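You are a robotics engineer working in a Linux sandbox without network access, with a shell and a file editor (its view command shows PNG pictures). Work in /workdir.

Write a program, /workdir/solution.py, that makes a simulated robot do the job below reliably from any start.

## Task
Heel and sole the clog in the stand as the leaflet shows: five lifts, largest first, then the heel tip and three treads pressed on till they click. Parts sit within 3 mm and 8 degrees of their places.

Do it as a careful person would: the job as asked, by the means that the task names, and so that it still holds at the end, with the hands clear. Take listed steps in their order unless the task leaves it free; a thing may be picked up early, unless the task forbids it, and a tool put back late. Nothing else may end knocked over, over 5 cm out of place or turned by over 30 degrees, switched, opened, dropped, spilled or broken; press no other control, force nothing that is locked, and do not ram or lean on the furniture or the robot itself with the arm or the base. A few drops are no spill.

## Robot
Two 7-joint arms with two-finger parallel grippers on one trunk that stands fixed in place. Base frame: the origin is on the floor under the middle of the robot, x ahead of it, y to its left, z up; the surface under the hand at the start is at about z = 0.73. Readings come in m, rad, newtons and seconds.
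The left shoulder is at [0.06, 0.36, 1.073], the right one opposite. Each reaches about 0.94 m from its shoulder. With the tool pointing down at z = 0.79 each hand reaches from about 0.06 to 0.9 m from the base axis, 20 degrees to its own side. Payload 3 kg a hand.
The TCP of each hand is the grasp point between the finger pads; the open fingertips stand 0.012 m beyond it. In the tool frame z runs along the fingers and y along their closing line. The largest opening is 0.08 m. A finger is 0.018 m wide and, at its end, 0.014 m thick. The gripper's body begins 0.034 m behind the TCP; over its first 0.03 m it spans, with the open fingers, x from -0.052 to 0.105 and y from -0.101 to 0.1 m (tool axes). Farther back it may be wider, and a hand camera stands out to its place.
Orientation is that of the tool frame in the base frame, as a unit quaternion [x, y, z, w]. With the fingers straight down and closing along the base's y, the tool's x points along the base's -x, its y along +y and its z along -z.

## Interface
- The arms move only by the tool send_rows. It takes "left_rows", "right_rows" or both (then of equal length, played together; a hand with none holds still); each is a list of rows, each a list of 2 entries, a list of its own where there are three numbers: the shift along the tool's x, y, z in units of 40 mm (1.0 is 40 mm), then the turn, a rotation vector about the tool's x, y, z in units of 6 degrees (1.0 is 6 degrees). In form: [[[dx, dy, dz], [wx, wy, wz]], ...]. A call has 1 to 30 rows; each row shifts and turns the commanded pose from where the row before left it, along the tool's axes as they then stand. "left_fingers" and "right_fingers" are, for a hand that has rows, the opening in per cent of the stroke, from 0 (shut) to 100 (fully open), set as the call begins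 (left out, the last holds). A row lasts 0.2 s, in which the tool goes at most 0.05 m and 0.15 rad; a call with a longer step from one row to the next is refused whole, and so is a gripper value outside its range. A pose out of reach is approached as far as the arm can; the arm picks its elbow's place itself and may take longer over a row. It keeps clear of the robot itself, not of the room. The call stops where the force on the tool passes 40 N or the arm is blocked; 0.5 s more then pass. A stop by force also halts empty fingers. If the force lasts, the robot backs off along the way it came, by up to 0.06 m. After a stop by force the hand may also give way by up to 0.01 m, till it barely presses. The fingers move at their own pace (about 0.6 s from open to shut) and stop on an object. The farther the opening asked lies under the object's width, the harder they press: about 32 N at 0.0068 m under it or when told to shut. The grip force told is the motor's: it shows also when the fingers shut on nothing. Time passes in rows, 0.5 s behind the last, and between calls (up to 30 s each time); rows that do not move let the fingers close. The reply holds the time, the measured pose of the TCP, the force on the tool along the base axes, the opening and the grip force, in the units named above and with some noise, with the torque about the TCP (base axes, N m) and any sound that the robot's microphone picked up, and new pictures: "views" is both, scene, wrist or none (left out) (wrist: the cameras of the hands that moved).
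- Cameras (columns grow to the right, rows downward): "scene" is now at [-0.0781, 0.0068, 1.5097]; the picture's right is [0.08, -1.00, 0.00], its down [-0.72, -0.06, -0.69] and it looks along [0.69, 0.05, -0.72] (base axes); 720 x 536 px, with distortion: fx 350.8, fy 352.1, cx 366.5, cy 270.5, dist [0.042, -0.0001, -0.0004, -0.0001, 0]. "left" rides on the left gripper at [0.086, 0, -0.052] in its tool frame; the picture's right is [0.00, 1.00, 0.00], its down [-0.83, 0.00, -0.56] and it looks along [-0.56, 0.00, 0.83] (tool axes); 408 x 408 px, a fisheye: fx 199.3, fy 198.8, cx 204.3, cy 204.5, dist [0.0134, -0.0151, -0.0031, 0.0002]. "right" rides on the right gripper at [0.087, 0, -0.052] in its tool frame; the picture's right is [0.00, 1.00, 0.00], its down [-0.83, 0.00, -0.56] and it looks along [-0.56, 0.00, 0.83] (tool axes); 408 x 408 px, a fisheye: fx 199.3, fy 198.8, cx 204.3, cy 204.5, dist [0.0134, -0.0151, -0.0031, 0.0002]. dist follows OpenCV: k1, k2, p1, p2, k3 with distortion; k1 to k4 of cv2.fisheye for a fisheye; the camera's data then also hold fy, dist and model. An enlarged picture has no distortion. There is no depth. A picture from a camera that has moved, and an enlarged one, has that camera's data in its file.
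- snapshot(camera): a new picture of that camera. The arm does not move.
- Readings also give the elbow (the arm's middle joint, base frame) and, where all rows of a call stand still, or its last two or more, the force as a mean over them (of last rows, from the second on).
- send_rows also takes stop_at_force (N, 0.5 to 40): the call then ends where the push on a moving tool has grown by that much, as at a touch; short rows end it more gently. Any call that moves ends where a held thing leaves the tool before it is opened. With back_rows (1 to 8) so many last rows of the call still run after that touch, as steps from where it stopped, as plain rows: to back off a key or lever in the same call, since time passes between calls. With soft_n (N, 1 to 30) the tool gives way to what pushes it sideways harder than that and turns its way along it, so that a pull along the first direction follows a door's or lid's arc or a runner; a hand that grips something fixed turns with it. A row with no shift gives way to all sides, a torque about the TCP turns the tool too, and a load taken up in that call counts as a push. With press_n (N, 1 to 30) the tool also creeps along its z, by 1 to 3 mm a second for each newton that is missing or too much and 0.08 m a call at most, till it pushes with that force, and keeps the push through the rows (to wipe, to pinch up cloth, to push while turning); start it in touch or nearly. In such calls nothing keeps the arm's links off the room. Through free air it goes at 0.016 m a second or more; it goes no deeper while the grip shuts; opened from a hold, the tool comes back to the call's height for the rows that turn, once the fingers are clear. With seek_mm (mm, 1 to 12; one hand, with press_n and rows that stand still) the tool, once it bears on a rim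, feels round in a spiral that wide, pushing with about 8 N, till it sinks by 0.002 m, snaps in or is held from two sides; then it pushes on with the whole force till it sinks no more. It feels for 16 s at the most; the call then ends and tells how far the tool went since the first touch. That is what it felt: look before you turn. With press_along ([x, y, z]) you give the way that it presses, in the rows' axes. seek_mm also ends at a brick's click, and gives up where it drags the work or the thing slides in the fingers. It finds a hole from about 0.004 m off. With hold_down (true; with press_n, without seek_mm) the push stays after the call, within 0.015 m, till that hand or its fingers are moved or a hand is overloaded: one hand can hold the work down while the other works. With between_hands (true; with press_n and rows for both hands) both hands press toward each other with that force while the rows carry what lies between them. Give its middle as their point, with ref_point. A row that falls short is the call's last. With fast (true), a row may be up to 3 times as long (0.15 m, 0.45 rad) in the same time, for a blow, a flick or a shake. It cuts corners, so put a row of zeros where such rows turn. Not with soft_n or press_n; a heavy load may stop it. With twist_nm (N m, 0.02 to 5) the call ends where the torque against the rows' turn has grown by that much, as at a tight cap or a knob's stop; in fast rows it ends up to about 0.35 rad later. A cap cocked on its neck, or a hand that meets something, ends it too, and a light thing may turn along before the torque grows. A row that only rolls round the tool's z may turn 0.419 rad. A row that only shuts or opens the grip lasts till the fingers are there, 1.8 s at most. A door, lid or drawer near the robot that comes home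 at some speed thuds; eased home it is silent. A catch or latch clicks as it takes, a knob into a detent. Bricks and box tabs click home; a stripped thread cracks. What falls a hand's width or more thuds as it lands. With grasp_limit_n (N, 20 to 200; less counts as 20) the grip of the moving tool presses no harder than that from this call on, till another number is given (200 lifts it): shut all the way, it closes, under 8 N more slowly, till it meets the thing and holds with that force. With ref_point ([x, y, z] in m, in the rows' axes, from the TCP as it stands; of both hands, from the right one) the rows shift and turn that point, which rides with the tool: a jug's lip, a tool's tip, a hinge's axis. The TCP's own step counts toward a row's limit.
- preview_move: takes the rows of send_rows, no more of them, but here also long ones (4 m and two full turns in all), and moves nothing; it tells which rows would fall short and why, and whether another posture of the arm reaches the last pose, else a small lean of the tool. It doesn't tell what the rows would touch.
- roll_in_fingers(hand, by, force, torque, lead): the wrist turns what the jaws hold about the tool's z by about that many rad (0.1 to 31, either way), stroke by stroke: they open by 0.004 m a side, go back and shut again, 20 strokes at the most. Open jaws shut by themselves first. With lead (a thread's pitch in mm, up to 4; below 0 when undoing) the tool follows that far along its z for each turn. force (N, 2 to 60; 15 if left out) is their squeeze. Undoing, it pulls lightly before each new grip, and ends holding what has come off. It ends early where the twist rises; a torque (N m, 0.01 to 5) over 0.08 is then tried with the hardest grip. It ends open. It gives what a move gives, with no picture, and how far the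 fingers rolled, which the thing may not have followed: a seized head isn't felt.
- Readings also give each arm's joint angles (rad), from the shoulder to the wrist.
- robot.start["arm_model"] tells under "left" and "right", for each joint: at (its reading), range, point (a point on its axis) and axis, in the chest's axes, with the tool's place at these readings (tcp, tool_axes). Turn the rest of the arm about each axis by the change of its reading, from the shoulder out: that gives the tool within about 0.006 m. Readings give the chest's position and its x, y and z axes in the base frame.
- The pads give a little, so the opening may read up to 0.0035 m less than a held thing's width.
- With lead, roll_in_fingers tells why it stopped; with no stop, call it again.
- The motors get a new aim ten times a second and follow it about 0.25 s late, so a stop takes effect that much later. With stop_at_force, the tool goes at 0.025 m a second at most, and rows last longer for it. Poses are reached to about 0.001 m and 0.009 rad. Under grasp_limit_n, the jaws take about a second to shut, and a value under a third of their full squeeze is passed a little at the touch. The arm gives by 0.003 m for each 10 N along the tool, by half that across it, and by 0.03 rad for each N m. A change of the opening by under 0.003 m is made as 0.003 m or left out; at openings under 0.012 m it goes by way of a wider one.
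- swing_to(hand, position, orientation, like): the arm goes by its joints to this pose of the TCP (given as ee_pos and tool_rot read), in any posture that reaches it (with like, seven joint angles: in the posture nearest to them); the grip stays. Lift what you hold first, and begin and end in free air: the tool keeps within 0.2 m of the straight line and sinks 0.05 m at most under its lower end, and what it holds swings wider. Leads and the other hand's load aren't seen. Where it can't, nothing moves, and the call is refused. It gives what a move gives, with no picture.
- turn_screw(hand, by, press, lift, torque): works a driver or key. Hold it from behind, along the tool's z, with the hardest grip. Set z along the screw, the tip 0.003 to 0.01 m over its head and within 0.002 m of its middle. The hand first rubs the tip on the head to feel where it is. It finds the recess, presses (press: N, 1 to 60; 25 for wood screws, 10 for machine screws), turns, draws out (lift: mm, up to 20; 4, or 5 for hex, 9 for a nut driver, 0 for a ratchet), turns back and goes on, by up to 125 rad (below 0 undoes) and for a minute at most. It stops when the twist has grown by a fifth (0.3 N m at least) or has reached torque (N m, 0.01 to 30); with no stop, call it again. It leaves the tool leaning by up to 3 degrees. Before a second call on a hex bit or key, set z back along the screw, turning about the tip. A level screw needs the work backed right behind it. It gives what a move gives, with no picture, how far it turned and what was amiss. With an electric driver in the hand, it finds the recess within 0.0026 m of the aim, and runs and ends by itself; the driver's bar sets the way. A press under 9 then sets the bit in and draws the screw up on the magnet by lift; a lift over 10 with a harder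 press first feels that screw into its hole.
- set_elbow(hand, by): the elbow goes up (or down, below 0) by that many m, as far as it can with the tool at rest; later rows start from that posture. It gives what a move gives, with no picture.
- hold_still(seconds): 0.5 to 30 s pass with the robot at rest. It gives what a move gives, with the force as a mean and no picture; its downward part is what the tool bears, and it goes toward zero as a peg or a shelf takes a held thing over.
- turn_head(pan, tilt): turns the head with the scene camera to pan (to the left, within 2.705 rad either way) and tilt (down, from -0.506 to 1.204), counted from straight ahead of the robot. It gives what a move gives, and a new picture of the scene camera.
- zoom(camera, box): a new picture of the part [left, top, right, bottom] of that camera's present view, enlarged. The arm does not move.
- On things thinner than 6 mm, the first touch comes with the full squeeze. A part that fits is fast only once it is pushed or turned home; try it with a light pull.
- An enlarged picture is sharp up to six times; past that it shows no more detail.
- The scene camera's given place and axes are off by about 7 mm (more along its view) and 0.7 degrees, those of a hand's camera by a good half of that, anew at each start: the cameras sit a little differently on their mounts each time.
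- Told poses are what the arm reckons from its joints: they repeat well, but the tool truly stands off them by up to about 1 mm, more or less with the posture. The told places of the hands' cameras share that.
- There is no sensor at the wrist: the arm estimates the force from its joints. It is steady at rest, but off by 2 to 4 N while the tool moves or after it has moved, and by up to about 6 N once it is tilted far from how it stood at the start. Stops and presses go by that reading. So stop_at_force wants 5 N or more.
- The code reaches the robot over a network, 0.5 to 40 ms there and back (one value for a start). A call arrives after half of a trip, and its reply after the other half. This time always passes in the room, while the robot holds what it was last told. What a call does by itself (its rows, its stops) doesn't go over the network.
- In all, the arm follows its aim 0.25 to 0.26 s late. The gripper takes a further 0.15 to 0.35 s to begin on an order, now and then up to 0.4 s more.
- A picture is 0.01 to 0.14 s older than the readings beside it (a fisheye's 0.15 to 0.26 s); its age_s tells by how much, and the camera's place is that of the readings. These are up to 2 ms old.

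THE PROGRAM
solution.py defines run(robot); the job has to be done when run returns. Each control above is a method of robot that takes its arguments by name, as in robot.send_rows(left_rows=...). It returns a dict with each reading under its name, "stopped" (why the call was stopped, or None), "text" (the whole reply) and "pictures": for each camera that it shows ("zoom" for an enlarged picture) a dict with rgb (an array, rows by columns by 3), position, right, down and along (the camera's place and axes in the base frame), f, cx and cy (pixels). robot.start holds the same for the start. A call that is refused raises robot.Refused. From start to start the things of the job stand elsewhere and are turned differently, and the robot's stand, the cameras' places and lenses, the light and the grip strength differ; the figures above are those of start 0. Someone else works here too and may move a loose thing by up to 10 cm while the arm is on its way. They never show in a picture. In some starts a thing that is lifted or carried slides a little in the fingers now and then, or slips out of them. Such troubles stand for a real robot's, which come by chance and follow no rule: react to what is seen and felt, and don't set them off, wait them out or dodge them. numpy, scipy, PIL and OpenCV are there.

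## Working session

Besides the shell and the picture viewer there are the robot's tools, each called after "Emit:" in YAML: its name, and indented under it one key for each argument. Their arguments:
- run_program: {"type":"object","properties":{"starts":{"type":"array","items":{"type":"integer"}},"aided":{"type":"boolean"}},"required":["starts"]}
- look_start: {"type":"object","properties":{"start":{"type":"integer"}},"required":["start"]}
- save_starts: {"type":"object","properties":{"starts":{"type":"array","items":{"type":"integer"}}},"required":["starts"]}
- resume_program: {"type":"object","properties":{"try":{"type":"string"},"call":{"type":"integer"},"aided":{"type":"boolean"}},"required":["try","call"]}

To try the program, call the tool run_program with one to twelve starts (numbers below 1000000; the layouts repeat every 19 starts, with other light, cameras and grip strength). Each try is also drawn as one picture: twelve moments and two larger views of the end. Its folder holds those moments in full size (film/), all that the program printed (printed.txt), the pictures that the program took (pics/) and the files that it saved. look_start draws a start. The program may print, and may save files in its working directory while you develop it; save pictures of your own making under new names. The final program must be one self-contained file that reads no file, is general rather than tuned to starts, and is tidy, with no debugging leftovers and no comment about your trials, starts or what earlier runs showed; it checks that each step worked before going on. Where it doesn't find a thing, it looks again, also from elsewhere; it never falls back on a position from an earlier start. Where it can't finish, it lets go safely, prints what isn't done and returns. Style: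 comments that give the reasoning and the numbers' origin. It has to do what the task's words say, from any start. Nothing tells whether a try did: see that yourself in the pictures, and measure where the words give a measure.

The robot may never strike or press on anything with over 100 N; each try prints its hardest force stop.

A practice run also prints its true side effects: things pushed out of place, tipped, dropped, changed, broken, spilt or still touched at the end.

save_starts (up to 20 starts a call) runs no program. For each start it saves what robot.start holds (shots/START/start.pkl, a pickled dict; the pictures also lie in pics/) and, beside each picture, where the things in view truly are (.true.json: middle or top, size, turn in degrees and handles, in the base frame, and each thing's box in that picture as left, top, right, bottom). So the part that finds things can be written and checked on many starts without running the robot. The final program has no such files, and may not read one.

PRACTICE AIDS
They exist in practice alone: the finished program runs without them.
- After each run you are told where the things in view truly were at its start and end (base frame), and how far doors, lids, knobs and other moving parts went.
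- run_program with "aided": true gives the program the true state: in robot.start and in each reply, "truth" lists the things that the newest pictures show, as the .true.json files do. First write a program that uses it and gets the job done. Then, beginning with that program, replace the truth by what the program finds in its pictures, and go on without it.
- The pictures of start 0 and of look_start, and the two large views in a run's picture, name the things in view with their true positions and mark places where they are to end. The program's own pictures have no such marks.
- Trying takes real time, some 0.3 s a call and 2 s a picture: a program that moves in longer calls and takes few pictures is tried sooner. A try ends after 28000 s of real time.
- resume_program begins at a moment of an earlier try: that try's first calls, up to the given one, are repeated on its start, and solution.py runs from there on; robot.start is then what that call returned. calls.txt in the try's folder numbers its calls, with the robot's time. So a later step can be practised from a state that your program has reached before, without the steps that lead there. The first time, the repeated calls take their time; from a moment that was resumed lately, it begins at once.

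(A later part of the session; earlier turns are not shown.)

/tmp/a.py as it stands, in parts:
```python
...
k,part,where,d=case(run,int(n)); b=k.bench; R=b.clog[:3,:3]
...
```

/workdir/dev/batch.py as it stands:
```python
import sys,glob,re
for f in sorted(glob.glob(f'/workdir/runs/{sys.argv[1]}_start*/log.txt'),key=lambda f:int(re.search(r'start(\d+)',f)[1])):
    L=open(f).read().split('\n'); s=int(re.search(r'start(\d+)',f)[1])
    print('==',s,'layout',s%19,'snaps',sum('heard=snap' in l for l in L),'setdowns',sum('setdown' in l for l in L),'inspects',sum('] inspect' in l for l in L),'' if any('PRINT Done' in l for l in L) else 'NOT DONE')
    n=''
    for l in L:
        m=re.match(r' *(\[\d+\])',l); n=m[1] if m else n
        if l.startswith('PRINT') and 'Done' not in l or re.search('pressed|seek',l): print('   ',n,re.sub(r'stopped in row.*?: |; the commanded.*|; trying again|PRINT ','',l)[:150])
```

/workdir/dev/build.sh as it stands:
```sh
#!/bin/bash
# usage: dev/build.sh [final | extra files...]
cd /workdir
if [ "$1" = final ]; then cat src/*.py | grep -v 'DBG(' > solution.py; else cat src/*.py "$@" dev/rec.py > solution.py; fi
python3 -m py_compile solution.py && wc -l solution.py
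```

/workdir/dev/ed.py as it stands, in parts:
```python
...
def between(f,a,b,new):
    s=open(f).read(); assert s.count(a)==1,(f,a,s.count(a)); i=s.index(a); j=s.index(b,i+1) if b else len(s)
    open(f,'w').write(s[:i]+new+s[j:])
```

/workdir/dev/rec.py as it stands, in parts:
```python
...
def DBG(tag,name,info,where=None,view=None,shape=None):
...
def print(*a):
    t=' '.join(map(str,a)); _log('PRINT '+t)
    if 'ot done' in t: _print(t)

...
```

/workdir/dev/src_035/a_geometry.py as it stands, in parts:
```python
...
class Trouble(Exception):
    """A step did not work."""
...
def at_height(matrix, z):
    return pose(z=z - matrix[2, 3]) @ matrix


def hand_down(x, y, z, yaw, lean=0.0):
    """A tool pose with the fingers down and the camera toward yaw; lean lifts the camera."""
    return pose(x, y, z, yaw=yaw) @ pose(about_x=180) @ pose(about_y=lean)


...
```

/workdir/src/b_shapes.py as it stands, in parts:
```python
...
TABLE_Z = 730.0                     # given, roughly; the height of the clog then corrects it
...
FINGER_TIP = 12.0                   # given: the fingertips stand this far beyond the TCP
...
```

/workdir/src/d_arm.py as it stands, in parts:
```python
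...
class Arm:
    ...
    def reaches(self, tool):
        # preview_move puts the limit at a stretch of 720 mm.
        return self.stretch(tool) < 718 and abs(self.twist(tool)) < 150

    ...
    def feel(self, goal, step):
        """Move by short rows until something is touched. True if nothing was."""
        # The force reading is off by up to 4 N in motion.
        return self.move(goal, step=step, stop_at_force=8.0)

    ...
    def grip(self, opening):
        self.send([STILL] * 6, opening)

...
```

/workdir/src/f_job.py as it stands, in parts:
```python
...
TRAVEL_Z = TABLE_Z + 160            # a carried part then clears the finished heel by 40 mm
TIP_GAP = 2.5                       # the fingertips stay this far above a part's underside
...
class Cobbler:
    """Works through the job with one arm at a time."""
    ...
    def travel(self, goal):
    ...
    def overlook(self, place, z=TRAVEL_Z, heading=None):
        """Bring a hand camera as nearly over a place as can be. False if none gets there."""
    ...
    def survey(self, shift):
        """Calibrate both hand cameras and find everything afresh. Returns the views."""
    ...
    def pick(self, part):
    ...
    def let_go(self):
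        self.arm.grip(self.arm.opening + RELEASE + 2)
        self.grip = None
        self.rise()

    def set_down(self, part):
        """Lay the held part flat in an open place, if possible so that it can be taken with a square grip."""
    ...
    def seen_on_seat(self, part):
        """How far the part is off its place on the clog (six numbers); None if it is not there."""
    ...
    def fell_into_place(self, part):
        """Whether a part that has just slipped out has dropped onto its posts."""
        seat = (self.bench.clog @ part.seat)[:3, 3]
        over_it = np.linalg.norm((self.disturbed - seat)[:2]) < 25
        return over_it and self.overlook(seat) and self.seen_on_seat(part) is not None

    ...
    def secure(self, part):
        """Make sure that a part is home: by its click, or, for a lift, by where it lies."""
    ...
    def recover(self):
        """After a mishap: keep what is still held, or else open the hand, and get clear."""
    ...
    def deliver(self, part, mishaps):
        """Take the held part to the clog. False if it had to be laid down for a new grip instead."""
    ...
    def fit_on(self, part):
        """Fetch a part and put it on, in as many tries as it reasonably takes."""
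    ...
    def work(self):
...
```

Emit:
run_program:
  starts: [1012,1013,1014,1015,1016,1017,1018,2000,2003,2006,2009,2012]
  aided: false

```text
start 1012: the program ran to its end; ended at 651 s after 306 calls; force stops 0; side effects: none; picture: runs/037_start1012/film.png
truly, at the start (base frame, m): largest heel lift middle [0.778, 0.133, 0.741], turned 124.0 degrees; large heel lift middle [0.634, 0.277, 0.741], turned -125.0 degrees; medium heel lift middle [0.62, 0.121, 0.741], turned -85.0 degrees; small heel lift middle [0.736, 0.018, 0.741], turned 119.0 degrees; smallest heel lift middle [0.791, 0.268, 0.741], turned -102.0 degrees; black heel tip middle [0.754, -0.073, 0.741], turned -23.0 degrees; ball tread middle [0.539, -0.517, 0.735], turned 92.0 degrees; front tread middle [0.664, -0.27, 0.741], turned 171.0 degrees; toe plate middle [0.584, -0.321, 0.741], turned 26.0 degrees; unfinished wooden clog middle [0.625, -0.07, 0.792], turned -90.0 degrees; iron shoe stand middle [0.625, -0.07, 0.774], turned -90.0 degrees; teal work mat middle [0.68, -0.07, 0.733], turned -90.0 degrees
truly, at the end (base frame, m): largest heel lift middle [0.626, 0.021, 0.781], turned -90.0 degrees; large heel lift middle [0.626, 0.02, 0.791], turned -90.0 degrees; medium heel lift middle [0.626, 0.019, 0.801], turned -90.0 degrees; small heel lift middle [0.626, 0.018, 0.811], turned -90.0 degrees; smallest heel lift middle [0.626, 0.017, 0.821], turned -90.0 degrees; black heel tip middle [0.626, 0.016, 0.832], turned -90.0 degrees; ball tread middle [0.626, -0.097, 0.831], turned -90.0 degrees; front tread middle [0.626, -0.131, 0.831], turned -90.0 degrees; toe plate middle [0.626, -0.165, 0.831], turned -90.0 degrees
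Done: all nine parts are on the clog.

start 1013: the program ran to its end; ended at 843 s after 378 calls; force stops 0; side effects: none; picture: runs/037_start1013/film.png
truly, at the start (base frame, m): largest heel lift middle [0.765, 0.079, 0.741], turned 98.0 degrees; large heel lift middle [0.641, 0.263, 0.741], turned -74.0 degrees; medium heel lift middle [0.59, 0.065, 0.739], turned -177.0 degrees; small heel lift middle [0.842, 0.115, 0.741], turned -84.0 degrees; smallest heel lift middle [0.74, 0.24, 0.741], turned 89.0 degrees; black heel tip middle [0.843, 0.039, 0.741], turned 164.0 degrees; ball tread middle [0.586, -0.402, 0.739], turned 15.0 degrees; front tread middle [0.628, -0.297, 0.741], turned -10.0 degrees; toe plate middle [0.665, -0.504, 0.735], turned -71.0 degrees; unfinished wooden clog middle [0.675, -0.07, 0.792], turned -90.0 degrees; finished wooden clog middle [0.802, -0.295, 0.778], turned -90.0 degrees
truly, at the end (base frame, m): largest heel lift middle [0.676, 0.019, 0.781], turned -90.0 degrees; large heel lift middle [0.676, 0.019, 0.791], turned -90.0 degrees; medium heel lift middle [0.676, 0.017, 0.801], turned -90.0 degrees; small heel lift middle [0.676, 0.016, 0.811], turned -90.0 degrees; smallest heel lift middle [0.676, 0.016, 0.821], turned -90.0 degrees; black heel tip middle [0.676, 0.015, 0.832], turned -90.0 degrees; ball tread middle [0.676, -0.098, 0.831], turned -90.0 degrees; front tread middle [0.676, -0.132, 0.831], turned -90.0 degrees; toe plate middle [0.676, -0.166, 0.831], turned -90.0 degrees
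ball tread: stopped in row 4 (right hand): the held thing left the tool; the commanded pose is now the measured one; trying again
ball tread: it has moved; trying again
Done: all nine parts are on the clog.

start 1014: the program ran to its end; ended at 374 s after 162 calls; force stops 0; side effects: none; picture: runs/037_start1014/film.png
truly, at the start (base frame, m): largest heel lift middle [0.81, 0.073, 0.741], turned -82.0 degrees; large heel lift middle [0.73, 0.201, 0.741], turned -64.0 degrees; medium heel lift middle [0.692, 0.088, 0.741], turned -151.0 degrees; small heel lift middle [0.827, -0.022, 0.741], turned 138.0 degrees; smallest heel lift middle [0.837, 0.152, 0.741], turned -152.0 degrees; black heel tip middle [0.887, -0.113, 0.741], turned -110.0 degrees; ball tread middle [0.701, -0.328, 0.741], turned -32.0 degrees; front tread middle [0.755, -0.497, 0.739], turned -15.0 degrees; toe plate middle [0.602, -0.406, 0.735], turned -142.0 degrees; unfinished wooden clog middle [0.725, -0.12, 0.792], turned -90.0 degrees; iron shoe stand middle [0.725, -0.12, 0.774], turned -90.0 degrees; finished wooden clog middle [0.852, -0.345, 0.778], turned -90.0 degrees; teal work mat middle [0.78, -0.12, 0.733], turned -90.0 degrees
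truly, at the end (base frame, m): largest heel lift middle [0.725, -0.03, 0.781], turned -90.0 degrees; large heel lift middle [0.725, -0.031, 0.791], turned -90.0 degrees; medium heel lift middle [0.725, -0.033, 0.801], turned -91.0 degrees; small heel lift middle [0.694, 0.112, 0.741], turned 66.0 degrees; smallest heel lift middle [0.837, 0.152, 0.741], turned -152.0 degrees; black heel tip middle [0.887, -0.113, 0.741], turned -110.0 degrees; ball tread middle [0.701, -0.328, 0.741], turned -32.0 degrees; front tread middle [0.755, -0.497, 0.739], turned -15.0 degrees; toe plate middle [0.602, -0.406, 0.735], turned -142.0 degrees
small lift: it has shifted in the fingers; trying again
small lift: stopped in row 4 (left hand): the held thing left the tool; the commanded pose is now the measured one
Not done: small lift, smallest lift, heel tip, toe plate, ball tread, front tread

start 1015: the program ran to its end; ended at 688 s after 324 calls; force stops 0; side effects: none; picture: runs/037_start1015/film.png
truly, at the start (base frame, m): largest heel lift middle [0.715, 0.258, 0.741], turned -61.0 degrees; large heel lift middle [0.559, 0.417, 0.741], turned -146.0 degrees; medium heel lift middle [0.586, 0.334, 0.741], turned 12.0 degrees; small heel lift middle [0.678, 0.035, 0.741], turned 30.0 degrees; smallest heel lift middle [0.74, 0.391, 0.741], turned -158.0 degrees; black heel tip middle [0.738, 0.155, 0.741], turned -46.0 degrees; ball tread middle [0.453, -0.034, 0.735], turned 168.0 degrees; front tread middle [0.394, -0.166, 0.735], turned -143.0 degrees; toe plate middle [0.562, -0.284, 0.74], turned -21.0 degrees; finished wooden clog middle [0.702, -0.145, 0.778], turned -90.0 degrees; unfinished wooden clog middle [0.575, 0.08,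 0.792], turned -90.0 degrees; iron shoe stand middle [0.575, 0.08, 0.774], turned -90.0 degrees; teal work mat middle [0.63, 0.08, 0.733], turned -90.0 degrees; clog leaflet middle [0.897, 0.036, 0.863], turned -94.0 degrees
truly, at the end (base frame, m): largest heel lift middle [0.576, 0.17, 0.781], turned -90.0 degrees; large heel lift middle [0.575, 0.169, 0.791], turned -90.0 degrees; medium heel lift middle [0.576, 0.168, 0.801], turned -89.0 degrees; small heel lift middle [0.576, 0.167, 0.811], turned -89.0 degrees; smallest heel lift middle [0.576, 0.166, 0.821], turned -89.0 degrees; black heel tip middle [0.576, 0.165, 0.832], turned -90.0 degrees; ball tread middle [0.576, 0.052, 0.831], turned -90.0 degrees; front tread middle [0.576, 0.018, 0.831], turned -90.0 degrees; toe plate middle [0.576, -0.016, 0.831], turned -90.0 degrees
Done: all nine parts are on the clog.

start 1016: the program ran to its end; ended at 657 s after 299 calls; force stops 0; side effects: none; picture: runs/037_start1016/film.png
truly, at the start (base frame, m): largest heel lift middle [0.66, 0.223, 0.741], turned -82.0 degrees; large heel lift middle [0.578, 0.35, 0.741], turned 49.0 degrees; medium heel lift middle [0.487, 0.23, 0.739], turned 130.0 degrees; small heel lift middle [0.724, 0.147, 0.741], turned 1.0 degrees; smallest heel lift middle [0.698, 0.345, 0.741], turned 127.0 degrees; black heel tip middle [0.666, 0.056, 0.741], turned -59.0 degrees; ball tread middle [0.569, -0.158, 0.741], turned -145.0 degrees; front tread middle [0.496, -0.34, 0.739], turned 115.0 degrees; toe plate middle [0.437, -0.259, 0.735], turned 51.0 degrees; finished wooden clog middle [0.702, -0.195, 0.778], turned -90.0 degrees; unfinished wooden clog middle [0.575, 0.03, 0.792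], turned -90.0 degrees; iron shoe stand middle [0.575, 0.03, 0.774], turned -90.0 degrees; teal work mat middle [0.63, 0.03, 0.733], turned -90.0 degrees; clog leaflet middle [0.876, 0.018, 0.863], turned -91.0 degrees
truly, at the end (base frame, m): largest heel lift middle [0.576, 0.121, 0.781], turned -90.0 degrees; large heel lift middle [0.576, 0.119, 0.791], turned -90.0 degrees; medium heel lift middle [0.577, 0.119, 0.801], turned -90.0 degrees; small heel lift middle [0.577, 0.118, 0.811], turned -90.0 degrees; smallest heel lift middle [0.576, 0.117, 0.821], turned -90.0 degrees; black heel tip middle [0.576, 0.116, 0.832], turned -89.0 degrees; ball tread middle [0.576, 0.002, 0.831], turned -90.0 degrees; front tread middle [0.576, -0.032, 0.831], turned -90.0 degrees; toe plate middle [0.576, -0.066, 0.831], turned -90.0 degrees; green shorts middle [0.746, 0.562, 0.763], its own corners (two of the hem, then the upper outer ends) [[0.701, 0.573, 0.731], [0.709, 0.444, 0.731], [0.814, 0.444, 0.736], [0.839, 0.593, 0.732]], the middle of its top edge [0.766, 0.487, 0.731], 18% lying open
small lift: it has moved; trying again
Done: all nine parts are on the clog.

start 1017: the program ran to its end; ended at 825 s after 370 calls; force stops 0; side effects: none; picture: runs/037_start1017/film.png
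truly, at the start (base frame, m): largest heel lift middle [0.652, 0.237, 0.741], turned 166.0 degrees; large heel lift middle [0.587, 0.376, 0.741], turned -164.0 degrees; medium heel lift middle [0.506, 0.212, 0.741], turned -98.0 degrees; small heel lift middle [0.735, 0.252, 0.741], turned -155.0 degrees; smallest heel lift middle [0.702, 0.331, 0.741], turned 93.0 degrees; black heel tip middle [0.694, 0.02, 0.741], turned -74.0 degrees; ball tread middle [0.585, -0.284, 0.741], turned 22.0 degrees; front tread middle [0.61, -0.158, 0.741], turned 49.0 degrees; toe plate middle [0.497, -0.33, 0.74], turned 29.0 degrees; unfinished wooden clog middle [0.575, 0.03, 0.792], turned -90.0 degrees; finished wooden clog middle [0.702, -0.195, 0.778], turned -90.0 degrees; clog leaflet middle [0.887, 0.1, 0.863], turned -90.0 degrees; iron shoe stand middle [0.575, 0.03, 0.774], turned -90.0 degrees; teal work mat middle [0.63, 0.03, 0.733], turned -90.0 degrees
truly, at the end (base frame, m): largest heel lift middle [0.576, 0.12, 0.781], turned -90.0 degrees; large heel lift middle [0.576, 0.119, 0.791], turned -89.0 degrees; medium heel lift middle [0.576, 0.118, 0.801], turned -90.0 degrees; small heel lift middle [0.576, 0.117, 0.811], turned -90.0 degrees; smallest heel lift middle [0.576, 0.116, 0.821], turned -90.0 degrees; black heel tip middle [0.576, 0.115, 0.832], turned -90.0 degrees; ball tread middle [0.576, 0.002, 0.831], turned -90.0 degrees; front tread middle [0.576, -0.032, 0.831], turned -90.0 degrees; toe plate middle [0.576, -0.066, 0.831], turned -90.0 degrees; green shorts middle [0.746, 0.562, 0.763], its own corners (two of the hem, then the upper outer ends) [[0.701, 0.573, 0.731], [0.709, 0.444, 0.731], [0.814, 0.444, 0.736], [0.839, 0.593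, 0.732]], the middle of its top edge [0.766, 0.487, 0.731], 18% lying open
toe plate: stopped in row 4 (right hand): the held thing left the tool; the commanded pose is now the measured one; trying again
Done: all nine parts are on the clog.

start 1018: the program ran to its end; ended at 725 s after 335 calls; force stops 0; side effects: none; picture: runs/037_start1018/film.png
truly, at the start (base frame, m): largest heel lift middle [0.791, 0.028, 0.741], turned 176.0 degrees; large heel lift middle [0.589, 0.21, 0.739], turned 77.0 degrees; medium heel lift middle [0.858, 0.271, 0.741], turned -172.0 degrees; small heel lift middle [0.796, -0.065, 0.741], turned 60.0 degrees; smallest heel lift middle [0.68, 0.168, 0.741], turned 11.0 degrees; black heel tip middle [0.838, 0.19, 0.741], turned -131.0 degrees; ball tread middle [0.739, -0.4, 0.738], turned -102.0 degrees; front tread middle [0.585, -0.32, 0.739], turned 109.0 degrees; toe plate middle [0.45, -0.156, 0.735], turned 103.0 degrees; unfinished wooden clog middle [0.675, -0.02, 0.792], turned -90.0 degrees; iron shoe stand middle [0.675, -0.02, 0.774], turned -90.0 degrees
truly, at the end (base frame, m): largest heel lift middle [0.675, 0.07, 0.781], turned -90.0 degrees; large heel lift middle [0.676, 0.069, 0.791], turned -90.0 degrees; medium heel lift middle [0.676, 0.068, 0.801], turned -90.0 degrees; small heel lift middle [0.676, 0.067, 0.811], turned -90.0 degrees; smallest heel lift middle [0.676, 0.066, 0.821], turned -90.0 degrees; black heel tip middle [0.676, 0.065, 0.832], turned -90.0 degrees; ball tread middle [0.676, -0.049, 0.831], turned -90.0 degrees; front tread middle [0.676, -0.083, 0.831], turned -90.0 degrees; toe plate middle [0.676, -0.117, 0.831], turned -90.0 degrees
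Done: all nine parts are on the clog.

start 2000: the program ran to its end; ended at 743 s after 338 calls; force stops 0; side effects: none; picture: runs/037_start2000/film.png
truly, at the start (base frame, m): largest heel lift middle [0.778, 0.133, 0.741], turned 124.0 degrees; large heel lift middle [0.634, 0.277, 0.741], turned -125.0 degrees; medium heel lift middle [0.62, 0.121, 0.741], turned -85.0 degrees; small heel lift middle [0.736, 0.018, 0.741], turned 119.0 degrees; smallest heel lift middle [0.791, 0.268, 0.741], turned -102.0 degrees; black heel tip middle [0.754, -0.073, 0.741], turned -23.0 degrees; ball tread middle [0.539, -0.517, 0.735], turned 92.0 degrees; front tread middle [0.664, -0.27, 0.741], turned 171.0 degrees; toe plate middle [0.584, -0.321, 0.741], turned 26.0 degrees; unfinished wooden clog middle [0.625, -0.07, 0.792], turned -90.0 degrees; finished wooden clog middle [0.752, -0.295, 0.778], turned -90.0 degrees; iron shoe stand middle [0.625, -0.07, 0.774], turned -90.0 degrees; teal work mat middle [0.68, -0.07, 0.733], turned -90.0 degrees; green shorts middle [0.796, 0.462, 0.763], its own corners (two of the hem, then the upper outer ends) [[0.75, 0.473, 0.731], [0.759, 0.344, 0.731], [0.864, 0.344, 0.736], [0.889, 0.493, 0.732]], the middle of its top edge [0.816, 0.387, 0.731], 18% lying open
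truly, at the end (base frame, m): largest heel lift middle [0.626, 0.021, 0.781], turned -90.0 degrees; large heel lift middle [0.626, 0.02, 0.791], turned -90.0 degrees; medium heel lift middle [0.626, 0.018, 0.801], turned -90.0 degrees; small heel lift middle [0.626, 0.018, 0.811], turned -90.0 degrees; smallest heel lift middle [0.626, 0.017, 0.821], turned -90.0 degrees; black heel tip middle [0.626, 0.016, 0.832], turned -90.0 degrees; ball tread middle [0.626, -0.098, 0.831], turned -90.0 degrees; front tread middle [0.627, -0.132, 0.831], turned -90.0 degrees; toe plate middle [0.627, -0.166, 0.831], turned -90.0 degrees
medium lift: it has moved; trying again
Done: all nine parts are on the clog.

start 2003: the program ran to its end; ended at 793 s after 368 calls; force stops 0; side effects: none; picture: runs/037_start2003/film.png
truly, at the start (base frame, m): largest heel lift middle [0.715, 0.258, 0.741], turned -61.0 degrees; large heel lift middle [0.559, 0.417, 0.741], turned -146.0 degrees; medium heel lift middle [0.586, 0.333, 0.741], turned 12.0 degrees; small heel lift middle [0.678, 0.035, 0.741], turned 30.0 degrees; smallest heel lift middle [0.741, 0.39, 0.741], turned -158.0 degrees; black heel tip middle [0.738, 0.155, 0.741], turned -46.0 degrees; ball tread middle [0.453, -0.034, 0.735], turned 168.0 degrees; front tread middle [0.394, -0.166, 0.735], turned -143.0 degrees; toe plate middle [0.562, -0.284, 0.74], turned -21.0 degrees; finished wooden clog middle [0.702, -0.145, 0.778], turned -90.0 degrees; unfinished wooden clog middle [0.575, 0.08, 0.792], turned -90.0 degrees; iron shoe stand middle [0.575, 0.08, 0.774], turned -90.0 degrees; teal work mat middle [0.63, 0.08, 0.733], turned -90.0 degrees; clog leaflet middle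 [0.897, 0.036, 0.863], turned -94.0 degrees
truly, at the end (base frame, m): largest heel lift middle [0.576, 0.17, 0.781], turned -90.0 degrees; large heel lift middle [0.576, 0.168, 0.791], turned -90.0 degrees; medium heel lift middle [0.577, 0.167, 0.801], turned -90.0 degrees; small heel lift middle [0.577, 0.167, 0.811], turned -90.0 degrees; smallest heel lift middle [0.577, 0.165, 0.821], turned -90.0 degrees; black heel tip middle [0.577, 0.165, 0.832], turned -90.0 degrees; ball tread middle [0.576, 0.051, 0.831], turned -90.0 degrees; front tread middle [0.576, 0.017, 0.831], turned -90.0 degrees; toe plate middle [0.576, -0.017, 0.831], turned -90.0 degrees
Done: all nine parts are on the clog.

start 2006: the program ran to its end; ended at 674 s after 312 calls; force stops 0; side effects: none; picture: runs/037_start2006/film.png
truly, at the start (base frame, m): largest heel lift middle [0.791, 0.029, 0.741], turned 176.0 degrees; large heel lift middle [0.589, 0.211, 0.739], turned 77.0 degrees; medium heel lift middle [0.857, 0.271, 0.741], turned -172.0 degrees; small heel lift middle [0.796, -0.064, 0.741], turned 60.0 degrees; smallest heel lift middle [0.68, 0.168, 0.741], turned 11.0 degrees; black heel tip middle [0.838, 0.191, 0.741], turned -131.0 degrees; ball tread middle [0.74, -0.399, 0.738], turned -102.0 degrees; front tread middle [0.586, -0.32, 0.739], turned 109.0 degrees; toe plate middle [0.45, -0.156, 0.735], turned 103.0 degrees; unfinished wooden clog middle [0.675, -0.02, 0.792], turned -90.0 degrees; iron shoe stand middle [0.675, -0.02, 0.774], turned -90.0 degrees; finished wooden clog middle [0.802, -0.245, 0.778], turned -90.0 degrees; teal work mat middle [0.73, -0.02, 0.733], turned -90.0 degrees
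truly, at the end (base frame, m): largest heel lift middle [0.677, 0.071, 0.781], turned -90.0 degrees; large heel lift middle [0.677, 0.07, 0.791], turned -90.0 degrees; medium heel lift middle [0.677, 0.069, 0.801], turned -90.0 degrees; small heel lift middle [0.677, 0.068, 0.811], turned -90.0 degrees; smallest heel lift middle [0.677, 0.067, 0.821], turned -90.0 degrees; black heel tip middle [0.676, 0.066, 0.832], turned -90.0 degrees; ball tread middle [0.676, -0.047, 0.831], turned -90.0 degrees; front tread middle [0.676, -0.081, 0.831], turned -90.0 degrees; toe plate middle [0.676, -0.115, 0.831], turned -90.0 degrees
Done: all nine parts are on the clog.

start 2009: the program ran to its end; ended at 659 s after 310 calls; force stops 0; side effects: none; picture: runs/037_start2009/film.png
truly, at the start (base frame, m): largest heel lift middle [0.66, 0.173, 0.741], turned -82.0 degrees; large heel lift middle [0.671, 0.313, 0.741], turned -90.0 degrees; medium heel lift middle [0.557, 0.169, 0.741], turned 45.0 degrees; small heel lift middle [0.679, 0.088, 0.741], turned 19.0 degrees; smallest heel lift middle [0.572, 0.352, 0.739], turned 1.0 degrees; black heel tip middle [0.741, -0.015, 0.741], turned -37.0 degrees; ball tread middle [0.533, -0.221, 0.741], turned -11.0 degrees; front tread middle [0.569, -0.296, 0.741], turned -90.0 degrees; toe plate middle [0.598, -0.214, 0.741], turned 89.0 degrees; unfinished wooden clog middle [0.575, -0.02, 0.792], turned -90.0 degrees; finished wooden clog middle [0.702, -0.245, 0.778], turned -90.0 degrees; iron shoe stand middle [0.575, -0.02, 0.774], turned -90.0 degrees; teal work mat middle [0.63, -0.02, 0.733], turned -90.0 degrees; clog leaflet middle [0.896, -0.143, 0.863], turned -88.0 degrees
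truly, at the end (base frame, m): largest heel lift middle [0.576, 0.07, 0.781], turned -90.0 degrees; large heel lift middle [0.576, 0.07, 0.791], turned -90.0 degrees; medium heel lift middle [0.577, 0.069, 0.801], turned -90.0 degrees; small heel lift middle [0.577, 0.067, 0.811], turned -90.0 degrees; smallest heel lift middle [0.577, 0.067, 0.821], turned -90.0 degrees; black heel tip middle [0.576, 0.066, 0.832], turned -90.0 degrees; ball tread middle [0.577, -0.048, 0.831], turned -90.0 degrees; front tread middle [0.577, -0.082, 0.831], turned -90.0 degrees; toe plate middle [0.577, -0.116, 0.831], turned -90.0 degrees; green shorts middle [0.746, 0.512, 0.763], its own corners (two of the hem, then the upper outer ends) [[0.7, 0.523, 0.731], [0.709, 0.394, 0.731], [0.814, 0.394, 0.736], [0.839, 0.543, 0.732]], the middle of its top edge [0.766, 0.437, 0.731], 18% lying open
Done: all nine parts are on the clog.

start 2012: the program ran to its end; ended at 725 s after 345 calls; force stops 0; side effects: none; picture: runs/037_start2012/film.png
truly, at the start (base frame, m): largest heel lift middle [0.788, 0.28, 0.741], turned -95.0 degrees; large heel lift middle [0.541, 0.291, 0.74], turned -119.0 degrees; medium heel lift middle [0.535, 0.099, 0.739], turned 6.0 degrees; small heel lift middle [0.717, 0.162, 0.741], turned -128.0 degrees; smallest heel lift middle [0.68, 0.355, 0.741], turned -88.0 degrees; black heel tip middle [0.742, 0.018, 0.741], turned 137.0 degrees; ball tread middle [0.478, -0.08, 0.735], turned -115.0 degrees; front tread middle [0.609, -0.107, 0.741], turned 6.0 degrees; toe plate middle [0.673, -0.095, 0.741], turned 168.0 degrees; finished wooden clog middle [0.752, -0.145, 0.778], turned -90.0 degrees; unfinished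 wooden clog middle [0.625, 0.08, 0.792], turned -90.0 degrees; iron shoe stand middle [0.625, 0.08, 0.774], turned -90.0 degrees
truly, at the end (base frame, m): largest heel lift middle [0.625, 0.17, 0.781], turned -90.0 degrees; large heel lift middle [0.625, 0.169, 0.791], turned -90.0 degrees; medium heel lift middle [0.625, 0.168, 0.801], turned -90.0 degrees; small heel lift middle [0.625, 0.167, 0.811], turned -90.0 degrees; smallest heel lift middle [0.625, 0.166, 0.821], turned -90.0 degrees; black heel tip middle [0.625, 0.165, 0.832], turned -89.0 degrees; ball tread middle [0.626, 0.052, 0.831], turned -89.0 degrees; front tread middle [0.626, 0.018, 0.831], turned -90.0 degrees; toe plate middle [0.626, -0.016, 0.831], turned -89.0 degrees
heel tip: it sits on top of its posts; trying again
Done: all nine parts are on the clog.
```

```bash
cd /workdir && tail -45 runs/037_start1014/calls.txt | tr '\n' ';'; echo; ls runs/037_start1014/pics | grep png | tail -14; cat dev/mont.py | head -30
```

```text
118 271.2 s send_rows;119 271.2 s zoom;120 273.1 s send_rows;121 276.1 s send_rows;122 278.4 s send_rows;123 279.9 s send_rows;124 281.8 s send_rows;125 281.8 s zoom;126 284.9 s send_rows;127 291.4 s send_rows;128 294.6 s send_rows;129 296.7 s send_rows;130 298.8 s send_rows;131 301.4 s send_rows;132 301.4 s zoom;133 308.4 s send_rows;134 310.7 s send_rows;135 312.4 s send_rows;136 316.9 s send_rows;137 316.9 s preview_move;138 323.0 s send_rows;139 323.1 s zoom;140 325.0 s send_rows;141 327.7 s send_rows;142 330.0 s send_rows;143 331.5 s send_rows;144 333.4 s send_rows;145 333.5 s zoom;146 340.1 s send_rows;147 343.0 s send_rows;148 343.0 s zoom;149 343.0 s zoom;150 344.9 s send_rows;151 345.0 s zoom;152 346.7 s send_rows;153 347.7 s send_rows;154 350.8 s send_rows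;155 357.3 s send_rows;156 358.0 s send_rows;157 360.9 s send_rows;158 362.4 s send_rows;159 364.3 s send_rows;160 366.5 s send_rows;161 373.0 s send_rows;162 374.1 s send_rows;
117_zoom.png
119_zoom.png
120_zoom.png
123_zoom.png
133_zoom.png
137_zoom.png
146_zoom.png
153_zoom.png
161_zoom.png
169_zoom.png
176_zoom.png
179_zoom.png
180_zoom.png
182_zoom.png
import sys,glob
from PIL import Image, ImageDraw
def mont(files,out,cols=4,size=408):
    ims=[Image.open(f).convert('RGB') for f in files]
    rows=(len(ims)+cols-1)//cols
    W=Image.new('RGB',(cols*size,rows*size))
    for i,(im,f) in enumerate(zip(ims,files)):
        s=size/max(im.size); im=im.resize((int(im.size[0]*s),int(im.size[1]*s)),Image.LANCZOS)
        ImageDraw.Draw(im).text((2,2),f.split('/')[-1][:-4],fill=(255,255,0))
        W.paste(im,((i%cols)*size,(i//cols)*size))
    W.save(out)
if __name__=='__main__':
    mont(sys.argv[3:],'/workdir/pics/m.png',int(sys.argv[1]),int(sys.argv[2]))
```

```bash
cd /workdir && P=runs/037_start1014/pics; python3 dev/mont.py 3 400 $P/153_zoom.png $P/161_zoom.png $P/169_zoom.png $P/176_zoom.png $P/179_zoom.png $P/182_zoom.png
```

```text
(no output)
```

View /workdir/pics/m.png

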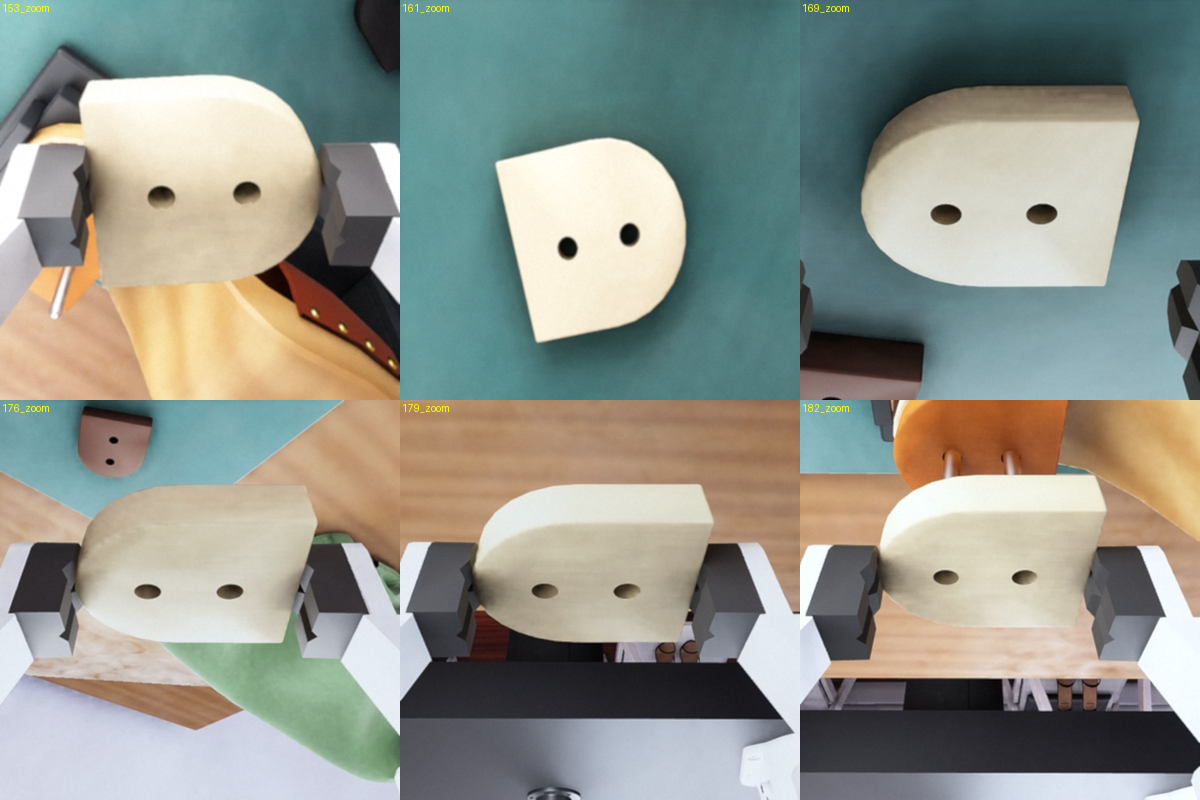

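```bash
cd /workdir && cat > /tmp/e2.py <<'EOF'
import sys; sys.path.insert(0,'/workdir/dev')
from ed import *
between(J,'''    def fit_on(self, part):''','''    def work(self):''','''    def fit_on(self, part):
        """Fetch a part and put it on, in as many tries as it reasonably takes."""
        self.tried, mishaps, upset, was_held = [], 0, False, False
        for _ in range(16):
            try:
                if upset:                       # getting clear can bring a mishap of its own
                    self.recover()
                placed = was_held and self.grip is None and self.fell_into_place(part)
                upset = was_held = False
                if self.grip is None and not placed:
                    self.pick(part)
                    mishaps = 0
                if placed or self.deliver(part, mishaps):
                    self.secure(part)
                    self.bench.mounted.append(part)
                    self.disturbed = None
                    return
            except NotFound:
                raise
            except Trouble as trouble:
                print(f"{part.name}: {trouble}; trying again")
                mishaps, upset, was_held = mishaps + 1, True, was_held or self.grip is not None
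        raise Trouble("it could not be put on")

    def give_up(self, part):
        """Lay down a part that is still held: in a free place, or else on whatever is below it."""
        try:
            self.recover()
            if self.grip is not None:
                self.set_down(part)
        except Trouble:
            if self.grip is not None:
                self.arm.feel(at_height(self.arm.aim, TABLE_Z + FINGER_TIP + TIP_GAP), 3.0)
            self.let_go()
        self.disturbed = None

''')
EOF
python3 /tmp/e2.py && dev/build.sh && grep -n "def recover" -A16 src/f_job.py; cat dev/x2.py | head -60; ls dev/x*.py
```

```text
2093 solution.py
585:    def recover(self):
586-        """After a mishap: keep what is still held, or else open the hand, and get clear."""
587-        arm = self.arm
588-        if self.grip is not None:
589-            arm.grip(0)
590-            if arm.opening < EMPTY:
591-                self.grip = None
592-                DBG('LOST','',arm.tool[:3,3].round())
593-        if self.grip is None:
594-            self.disturbed = arm.tool[:3, 3]
595-            arm.grip(max(arm.opening + RELEASE, 40))
596-        self.rise()
597-
598-    def deliver(self, part, mishaps):
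599-        """Take the held part to the clog. False if it had to be laid down for a new grip instead."""
600-        if mishaps < 3 and upside_down(self.grip) and not is_steep(self.grip):
601-            self.turn_over(part)


# ---- dev: the fingers are opened over the stand, to practise the recovery
_mount=Cobbler.mount; _dropped=set()
_DROP={'medium lift':(-60,-25,30),'smallest lift':(-60,-25,30),'heel tip':(-60,-25,30),'toe plate':(-60,-20,30),'ball tread':(-20,140,60),'front tread':(-60,60,50)}
def _m(k,part,seek):
    b,arm=k.bench,k.arm
    if part.name in _DROP and part.name not in _dropped:
        _dropped.add(part.name); a,z,w=_DROP[part.name]
        rng=np.random.default_rng(int(b.clog[0,3]*7+abs(b.clog[1,3])*13)+PARTS.index(part))
        x=rng.uniform(a,z); y=rng.uniform(-w,w)
        at=apply(b.clog,[x,y,0]); goal=arm.aim.copy(); goal[:2,3]=at[:2]
        if not arm.reaches(goal): goal=hand_down(*at[:2],TRAVEL_Z,180)
        d=unit((goal-arm.aim)[:3,3]*[1,1,0]); speed=rng.choice([0.1,0.1,15])
        k.travel(pose(*-1.5*speed*d)@goal)
        arm.send(arm.rows_through([pose(*1.5*speed*d)@goal],speed+.01,7.5)+[STILL]*6,arm.opening+5); arm.aim=arm.tool
        raise Trouble('TEST DROP')
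    return _mount(k,part,seek)
Cobbler.mount=_m
def _w(k):
    for k.arm in k.arms: k.park()
    skip=False
    for part in PARTS:
        if skip and part in HEEL_PARTS: continue
        try: k.fit_on(part)
        except Trouble as t:
            print(part.name,'GIVEN UP',t)
            if k.grip is not None: k.set_down(part)
            skip=True
    k.park()
Cobbler.work=_w
dev/x1.py
dev/x2.py
dev/x3.py
dev/x4.py
dev/x5.py
dev/x6.py
```

Emit:
run_program:
  starts: [1014,1033,1052,1071]
  aided: true

```text
start 1014: the program ran to its end; ended at 785 s after 360 calls; force stops 0; side effects: none; picture: runs/038_start1014/film.png
truly, at the start (base frame, m): largest heel lift middle [0.81, 0.073, 0.741], turned -82.0 degrees; large heel lift middle [0.73, 0.201, 0.741], turned -64.0 degrees; medium heel lift middle [0.692, 0.088, 0.741], turned -151.0 degrees; small heel lift middle [0.827, -0.022, 0.741], turned 138.0 degrees; smallest heel lift middle [0.837, 0.152, 0.741], turned -152.0 degrees; black heel tip middle [0.887, -0.113, 0.741], turned -110.0 degrees; ball tread middle [0.701, -0.328, 0.741], turned -32.0 degrees; front tread middle [0.755, -0.497, 0.739], turned -15.0 degrees; toe plate middle [0.602, -0.406, 0.735], turned -142.0 degrees; unfinished wooden clog middle [0.725, -0.12, 0.792], turned -90.0 degrees; iron shoe stand middle [0.725, -0.12, 0.774], turned -90.0 degrees; finished wooden clog middle [0.852, -0.345, 0.778], turned -90.0 degrees; teal work mat middle [0.78, -0.12, 0.733], turned -90.0 degrees
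truly, at the end (base frame, m): largest heel lift middle [0.726, -0.029, 0.781], turned -90.0 degrees; large heel lift middle [0.726, -0.03, 0.791], turned -90.0 degrees; medium heel lift middle [0.727, -0.031, 0.801], turned -90.0 degrees; small heel lift middle [0.727, -0.032, 0.811], turned -90.0 degrees; smallest heel lift middle [0.726, -0.033, 0.821], turned -89.0 degrees; black heel tip middle [0.726, -0.034, 0.832], turned -89.0 degrees; ball tread middle [0.726, -0.147, 0.831], turned -90.0 degrees; front tread middle [0.727, -0.181, 0.831], turned -91.0 degrees; toe plate middle [0.727, -0.215, 0.831], turned -90.0 degrees

start 1033: the program ran to its end; ended at 666 s after 317 calls; force stops 0; side effects: none; picture: runs/038_start1033/film.png
truly, at the start (base frame, m): largest heel lift middle [0.81, 0.073, 0.741], turned -82.0 degrees; large heel lift middle [0.73, 0.201, 0.741], turned -64.0 degrees; medium heel lift middle [0.692, 0.089, 0.741], turned -151.0 degrees; small heel lift middle [0.827, -0.021, 0.741], turned 138.0 degrees; smallest heel lift middle [0.836, 0.153, 0.741], turned -152.0 degrees; black heel tip middle [0.887, -0.113, 0.741], turned -109.0 degrees; ball tread middle [0.701, -0.328, 0.741], turned -32.0 degrees; front tread middle [0.755, -0.496, 0.739], turned -15.0 degrees; toe plate middle [0.603, -0.406, 0.735], turned -141.0 degrees; unfinished wooden clog middle [0.725, -0.12, 0.792], turned -90.0 degrees; iron shoe stand middle [0.725, -0.12, 0.774], turned -90.0 degrees
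truly, at the end (base frame, m): largest heel lift middle [0.726, -0.03, 0.781], turned -90.0 degrees; large heel lift middle [0.726, -0.031, 0.791], turned -89.0 degrees; medium heel lift middle [0.726, -0.032, 0.801], turned -90.0 degrees; small heel lift middle [0.726, -0.032, 0.811], turned -90.0 degrees; smallest heel lift middle [0.726, -0.033, 0.821], turned -89.0 degrees; black heel tip middle [0.726, -0.034, 0.832], turned -89.0 degrees; ball tread middle [0.726, -0.148, 0.831], turned -90.0 degrees; front tread middle [0.726, -0.182, 0.831], turned -90.0 degrees; toe plate middle [0.727, -0.216, 0.831], turned -89.0 degrees

start 1052: the program ran to its end; ended at 1091 s after 461 calls; force stops 0; side effects: none; picture: runs/038_start1052/film.png
truly, at the start (base frame, m): largest heel lift middle [0.81, 0.073, 0.741], turned -82.0 degrees; large heel lift middle [0.73, 0.201, 0.741], turned -64.0 degrees; medium heel lift middle [0.692, 0.088, 0.741], turned -151.0 degrees; small heel lift middle [0.827, -0.022, 0.741], turned 138.0 degrees; smallest heel lift middle [0.837, 0.152, 0.741], turned -152.0 degrees; black heel tip middle [0.887, -0.113, 0.741], turned -110.0 degrees; ball tread middle [0.701, -0.328, 0.741], turned -32.0 degrees; front tread middle [0.755, -0.497, 0.739], turned -15.0 degrees; toe plate middle [0.602, -0.406, 0.735], turned -142.0 degrees; unfinished wooden clog middle [0.725, -0.12, 0.792], turned -90.0 degrees; iron shoe stand middle [0.725, -0.12, 0.774], turned -90.0 degrees
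truly, at the end (base frame, m): largest heel lift middle [0.724, -0.024, 0.781], turned -92.0 degrees; large heel lift middle [0.724, -0.025, 0.791], turned -92.0 degrees; medium heel lift middle [0.724, -0.027, 0.801], turned -92.0 degrees; small heel lift middle [0.724, -0.028, 0.811], turned -92.0 degrees; smallest heel lift middle [0.724, -0.029, 0.821], turned -92.0 degrees; black heel tip middle [0.724, -0.029, 0.832], turned -92.0 degrees; ball tread middle [0.72, -0.143, 0.831], turned -92.0 degrees; front tread middle [0.719, -0.177, 0.831], turned -92.0 degrees; toe plate middle [0.717, -0.211, 0.831], turned -92.0 degrees

start 1071: the program ran to its end; ended at 705 s after 329 calls; force stops 0; side effects: none; picture: runs/038_start1071/film.png
truly, at the start (base frame, m): largest heel lift middle [0.81, 0.073, 0.741], turned -82.0 degrees; large heel lift middle [0.73, 0.201, 0.741], turned -64.0 degrees; medium heel lift middle [0.692, 0.089, 0.741], turned -151.0 degrees; small heel lift middle [0.827, -0.021, 0.741], turned 138.0 degrees; smallest heel lift middle [0.836, 0.153, 0.741], turned -152.0 degrees; black heel tip middle [0.887, -0.113, 0.741], turned -109.0 degrees; ball tread middle [0.701, -0.328, 0.741], turned -32.0 degrees; front tread middle [0.755, -0.496, 0.739], turned -15.0 degrees; toe plate middle [0.603, -0.406, 0.735], turned -141.0 degrees; unfinished wooden clog middle [0.725, -0.12, 0.792], turned -90.0 degrees; iron shoe stand middle [0.725, -0.12, 0.774], turned -90.0 degrees; finished wooden clog middle [0.852, -0.345, 0.778], turned -90.0 degrees
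truly, at the end (base frame, m): largest heel lift middle [0.726, -0.029, 0.781], turned -90.0 degrees; large heel lift middle [0.726, -0.03, 0.791], turned -89.0 degrees; medium heel lift middle [0.726, -0.032, 0.801], turned -89.0 degrees; small heel lift middle [0.726, -0.032, 0.811], turned -90.0 degrees; smallest heel lift middle [0.726, -0.034, 0.821], turned -90.0 degrees; black heel tip middle [0.726, -0.034, 0.832], turned -90.0 degrees; ball tread middle [0.726, -0.148, 0.831], turned -90.0 degrees; front tread middle [0.727, -0.182, 0.831], turned -90.0 degrees; toe plate middle [0.727, -0.216, 0.831], turned -90.0 degrees
```

```bash
cd /workdir && export OMP_NUM_THREADS=1 && python3 dev/batch.py 038; cat dev/story.py | head -20; python3 dev/story.py 038_start1052 | cut -c1-200 | head -90
```

```text
== 1014 layout 7 snaps 4 setdowns 3 inspects 13 
    [96] medium lift: it has shifted in the fingers
    [150] small lift: the held thing left the tool
== 1033 layout 7 snaps 4 setdowns 2 inspects 11 
== 1052 layout 7 snaps 4 setdowns 4 inspects 19 
    [292] front tread: the held thing left the tool
    [323] front tread: the held thing left the tool
== 1071 layout 7 snaps 4 setdowns 3 inspects 12 
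import sys,re
for run in sys.argv[1:]:
    print('==',run); last=None; n=0
    for l in open(f'/workdir/runs/{run}/log.txt'):
        l=l.rstrip()
        if 'truth' in l:
            t=l[l.index('rel'):]
            if t!=last: print('      at',t)
            last=t
        elif re.search(r'PRINT|shove|plan |stopped=s| seat ',l):
            l=re.sub(r'; trying again','',l)
            if l.startswith('PRINT') and l==locals().get('pl'): continue
            pl=l; print(re.sub(r'\s+',' ',l)[:150])
== 038_start1052
      at rel [-192.   84.    4.] tilt 0
[32] plan largest lift ('left', 'cost', 16, 'yaw', 90, 'tilt', 10, 66, 0, ([-1.5, -1.8, 15.9]))
[51] seat largest lift (([-0.23, 0.28, 0.14, 0.48, -0.44, -0.05]), 0.86)
      at rel [-320.    5.    5.] tilt 0
[56] plan large lift ('left', 'cost', 2, 'yaw', 180, 'tilt', 0, 65, 0, ([ 8. , 0. , 14.5]))
[75] seat large lift (([-0.2 , -0.14, 0.53, 0.13, 0.06, -0.05]), 0.89)
      at rel [-208.  -33.    5.] tilt 0
[80] plan medium lift ('left', 'cost', 12, 'yaw', -90, 'tilt', 10, 62, 0, ([ 0.5, -1.8, 15.9]))
[102] seat medium lift (([-0.19, 0.39, 0. , 0.19, 0.17, 0.2 ]), 0.9)
      at rel [-97. 102.   5.] tilt 0
[111] plan small lift ('right', 'cost', 84, 'yaw', -100, 'tilt', 20, 78, 8, ([ 2.2, 0.7, 16.9]))
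      at rel [ -51. -158.   -1.] tilt 0
[131] plan small lift ('right', 'cost', 0, 'yaw', 0, 'tilt', 0, 57, 0, ([ 8. , 0. , 14.5]))
[150] seat small lift (([ 0.14, 0.27, 0.84, 0.34, -0.88, 0.02]), 0.81)
      at rel [-272.  112.    4.] tilt 0
[156] plan smallest lift ('left', 'cost', 18, 'yaw', 180, 'tilt', 0, 69, -8, ([ 8. , 0. , 14.5]))
[175] seat smallest lift (([ 0.09, 0.32, -0.58, 0.05, -0.35, 0.78]), 0.9)
      at rel [ -5. 162.   5.] tilt 0
[182] plan heel tip ('right', 'cost', 87, 'yaw', 90, 'tilt', 30, 72, 8, ([ 3.5, -5.5, 17.4]))
      at rel [ -45. -157.   -1.] tilt 0
[200] plan heel tip ('right', 'cost', 0, 'yaw', 0, 'tilt', 0, 49, 0, ([ 8. , 0. , 14.5]))
[223] seat heel tip (([ 0.25, -0. , 0.13, 0.67, 0.65, 0.59]), 0.96)
      at rel [ 287. -122.   -1.] tilt 0
[228] plan toe plate ('right', 'cost', 0, 'yaw', 90, 'tilt', 0, 41, 0, ([-0. , 0. , 14.5]))
[249] seat toe plate (([-0. , -0.1 , -0.38, -1.21, 0.53, 0.03]), 0.94)
      at rel [209. -23.   5.] tilt 0
[254] plan ball tread ('right', 'cost', 2, 'yaw', -90, 'tilt', 0, 41, 0, ([ 0. , 0. , 14.5]))
[277] seat ball tread (([ 0.29, 0.76, -0.4 , -0.06, -0.26, 0.21]), 0.87)
      at rel [378.  30.   3.] tilt 8
[283] plan front tread ('right', 'cost', 7, 'yaw', 0, 'tilt', 0, 68, 0, ([-0.1, 0.3, 16.9]))
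 [292] send_rows: stopped=stopped in row 9 (right hand): the held thing left the tool; the commanded pose is now the measured one heard=thud
PRINT front tread: stopped in row 9 (right hand): the held thing left the tool; the commanded pose is now the measured one
      at rel [153.  10.  11.] tilt 14
[317] plan front tread ('right', 'cost', 106, 'yaw', -70, 'tilt', 10, 46, 0, ([ -0.1, -12. , 18. ]))
 [321] send_rows: stopped=stopped in row 8 (right hand): the force on the tool changed by as much as was asked; the commanded pose now l heard=None
 [323] send_rows: stopped=stopped in row 5 (right hand): the held thing left the tool; the commanded pose is now the measured one heard=None
PRINT front tread: stopped in row 5 (right hand): the held thing left the tool; the commanded pose is now the measured one
      at rel [152.  12.  11.] tilt 14
[349] plan front tread ('right', 'cost', 131, 'yaw', -70, 'tilt', 20, 46, 0, ([ -0.2, -10.9, 17.8]))
 [361] send_rows: stopped=stopped in row 23 (right hand): the force on the tool changed by as much as was asked; the commanded pose now heard=None
      at rel [ 176. -162.   -1.] tilt 0
[389] plan front tread ('right', 'cost', 0, 'yaw', 0, 'tilt', 0, 68, 0, ([-0. , -0. , 14.5]))
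      at rel [ -38. -152.   -1.] tilt 0
[437] plan front tread ('right', 'cost', 3, 'yaw', 0, 'tilt', 0, 68, 0, ([-0. , 0. , 14.5]))
[460] seat front tread (([-0.12, 0.43, 0.38, -0.03, 0.51, 0.11]), 0.79)
PRINT Done: all nine parts are on the clog.
```

```bash
cd /workdir && cat > dev/x7.py <<'EOF'


# ---- dev: what seen_on_seat says with and without the part
_f=Cobbler.fit_on
def _probe(k,part,tag):
    if k.bench.clog is None: k.survey(0)
    seat=k.bench.clog@part.seat
    k.arm.grip(50)
    k.overlook(seat[:3,3]); DBG('P',tag,'overlook'); k.seen_on_seat(part)
    for yaw in (0,90,180,270):
        tool=at_height(seat@hand_down(8,0,0,yaw),TRAVEL_Z)
        if k.arm.reaches(tool):
            k.travel(tool); DBG('P',tag,yaw); k.seen_on_seat(part)
def _fo(k,part):
    _probe(k,part,'ABSENT'); _f(k,part); _probe(k,part,'THERE')
Cobbler.fit_on=_fo
EOF
dev/build.sh dev/x7.py; grep -n "def DBG" -A14 dev/rec.py
```

```text
2109 solution.py
26:def DBG(tag,name,info,where=None,view=None,shape=None):
27-    np.set_printoptions(precision=2,suppress=True,linewidth=200)
28-    _log('[%d] %s %s %s'%(REC.n,tag,name,str(info).replace('array','').replace('np.float64','')))
29-    if view is not None:
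30-        with open('dbg.pkl','ab') as f: _pickle.dump(dict(n=REC.n,tag=tag,name=name,where=where,camera=view.camera,tool=view.tool,opening=view.opening,side=view.arm.side,mount=view.arm.mount),f)
31-        im=np.ascontiguousarray(view.lens['rgb'][:,:,::-1]); pts=apply(where,shape.contour(apply(inverse(where),view.eye),view.scale(where[:3,3])>3)[0])
32-        for u,v in view.project(pts[view.sees(pts,())]): cv2.circle(im,(int(round(u*16)),int(round(v*16))),14,(255,0,255),-1,cv2.LINE_AA,4)
33-        cv2.imwrite('d%03d_%s.jpg'%(REC.n,tag),im)
34-
35-def SQ(part,grip,arm):
36-    w=arm.tool@inverse(grip); v=arm.look_at(apply(w,part.solid.corners),7)
37-    DBG('shut',part.name,arm.opening,v.tool@inverse(grip),v,part)
38-
39-def _log(t):
40-    with open('log.txt','a') as f: f.write(t+'\n')
```

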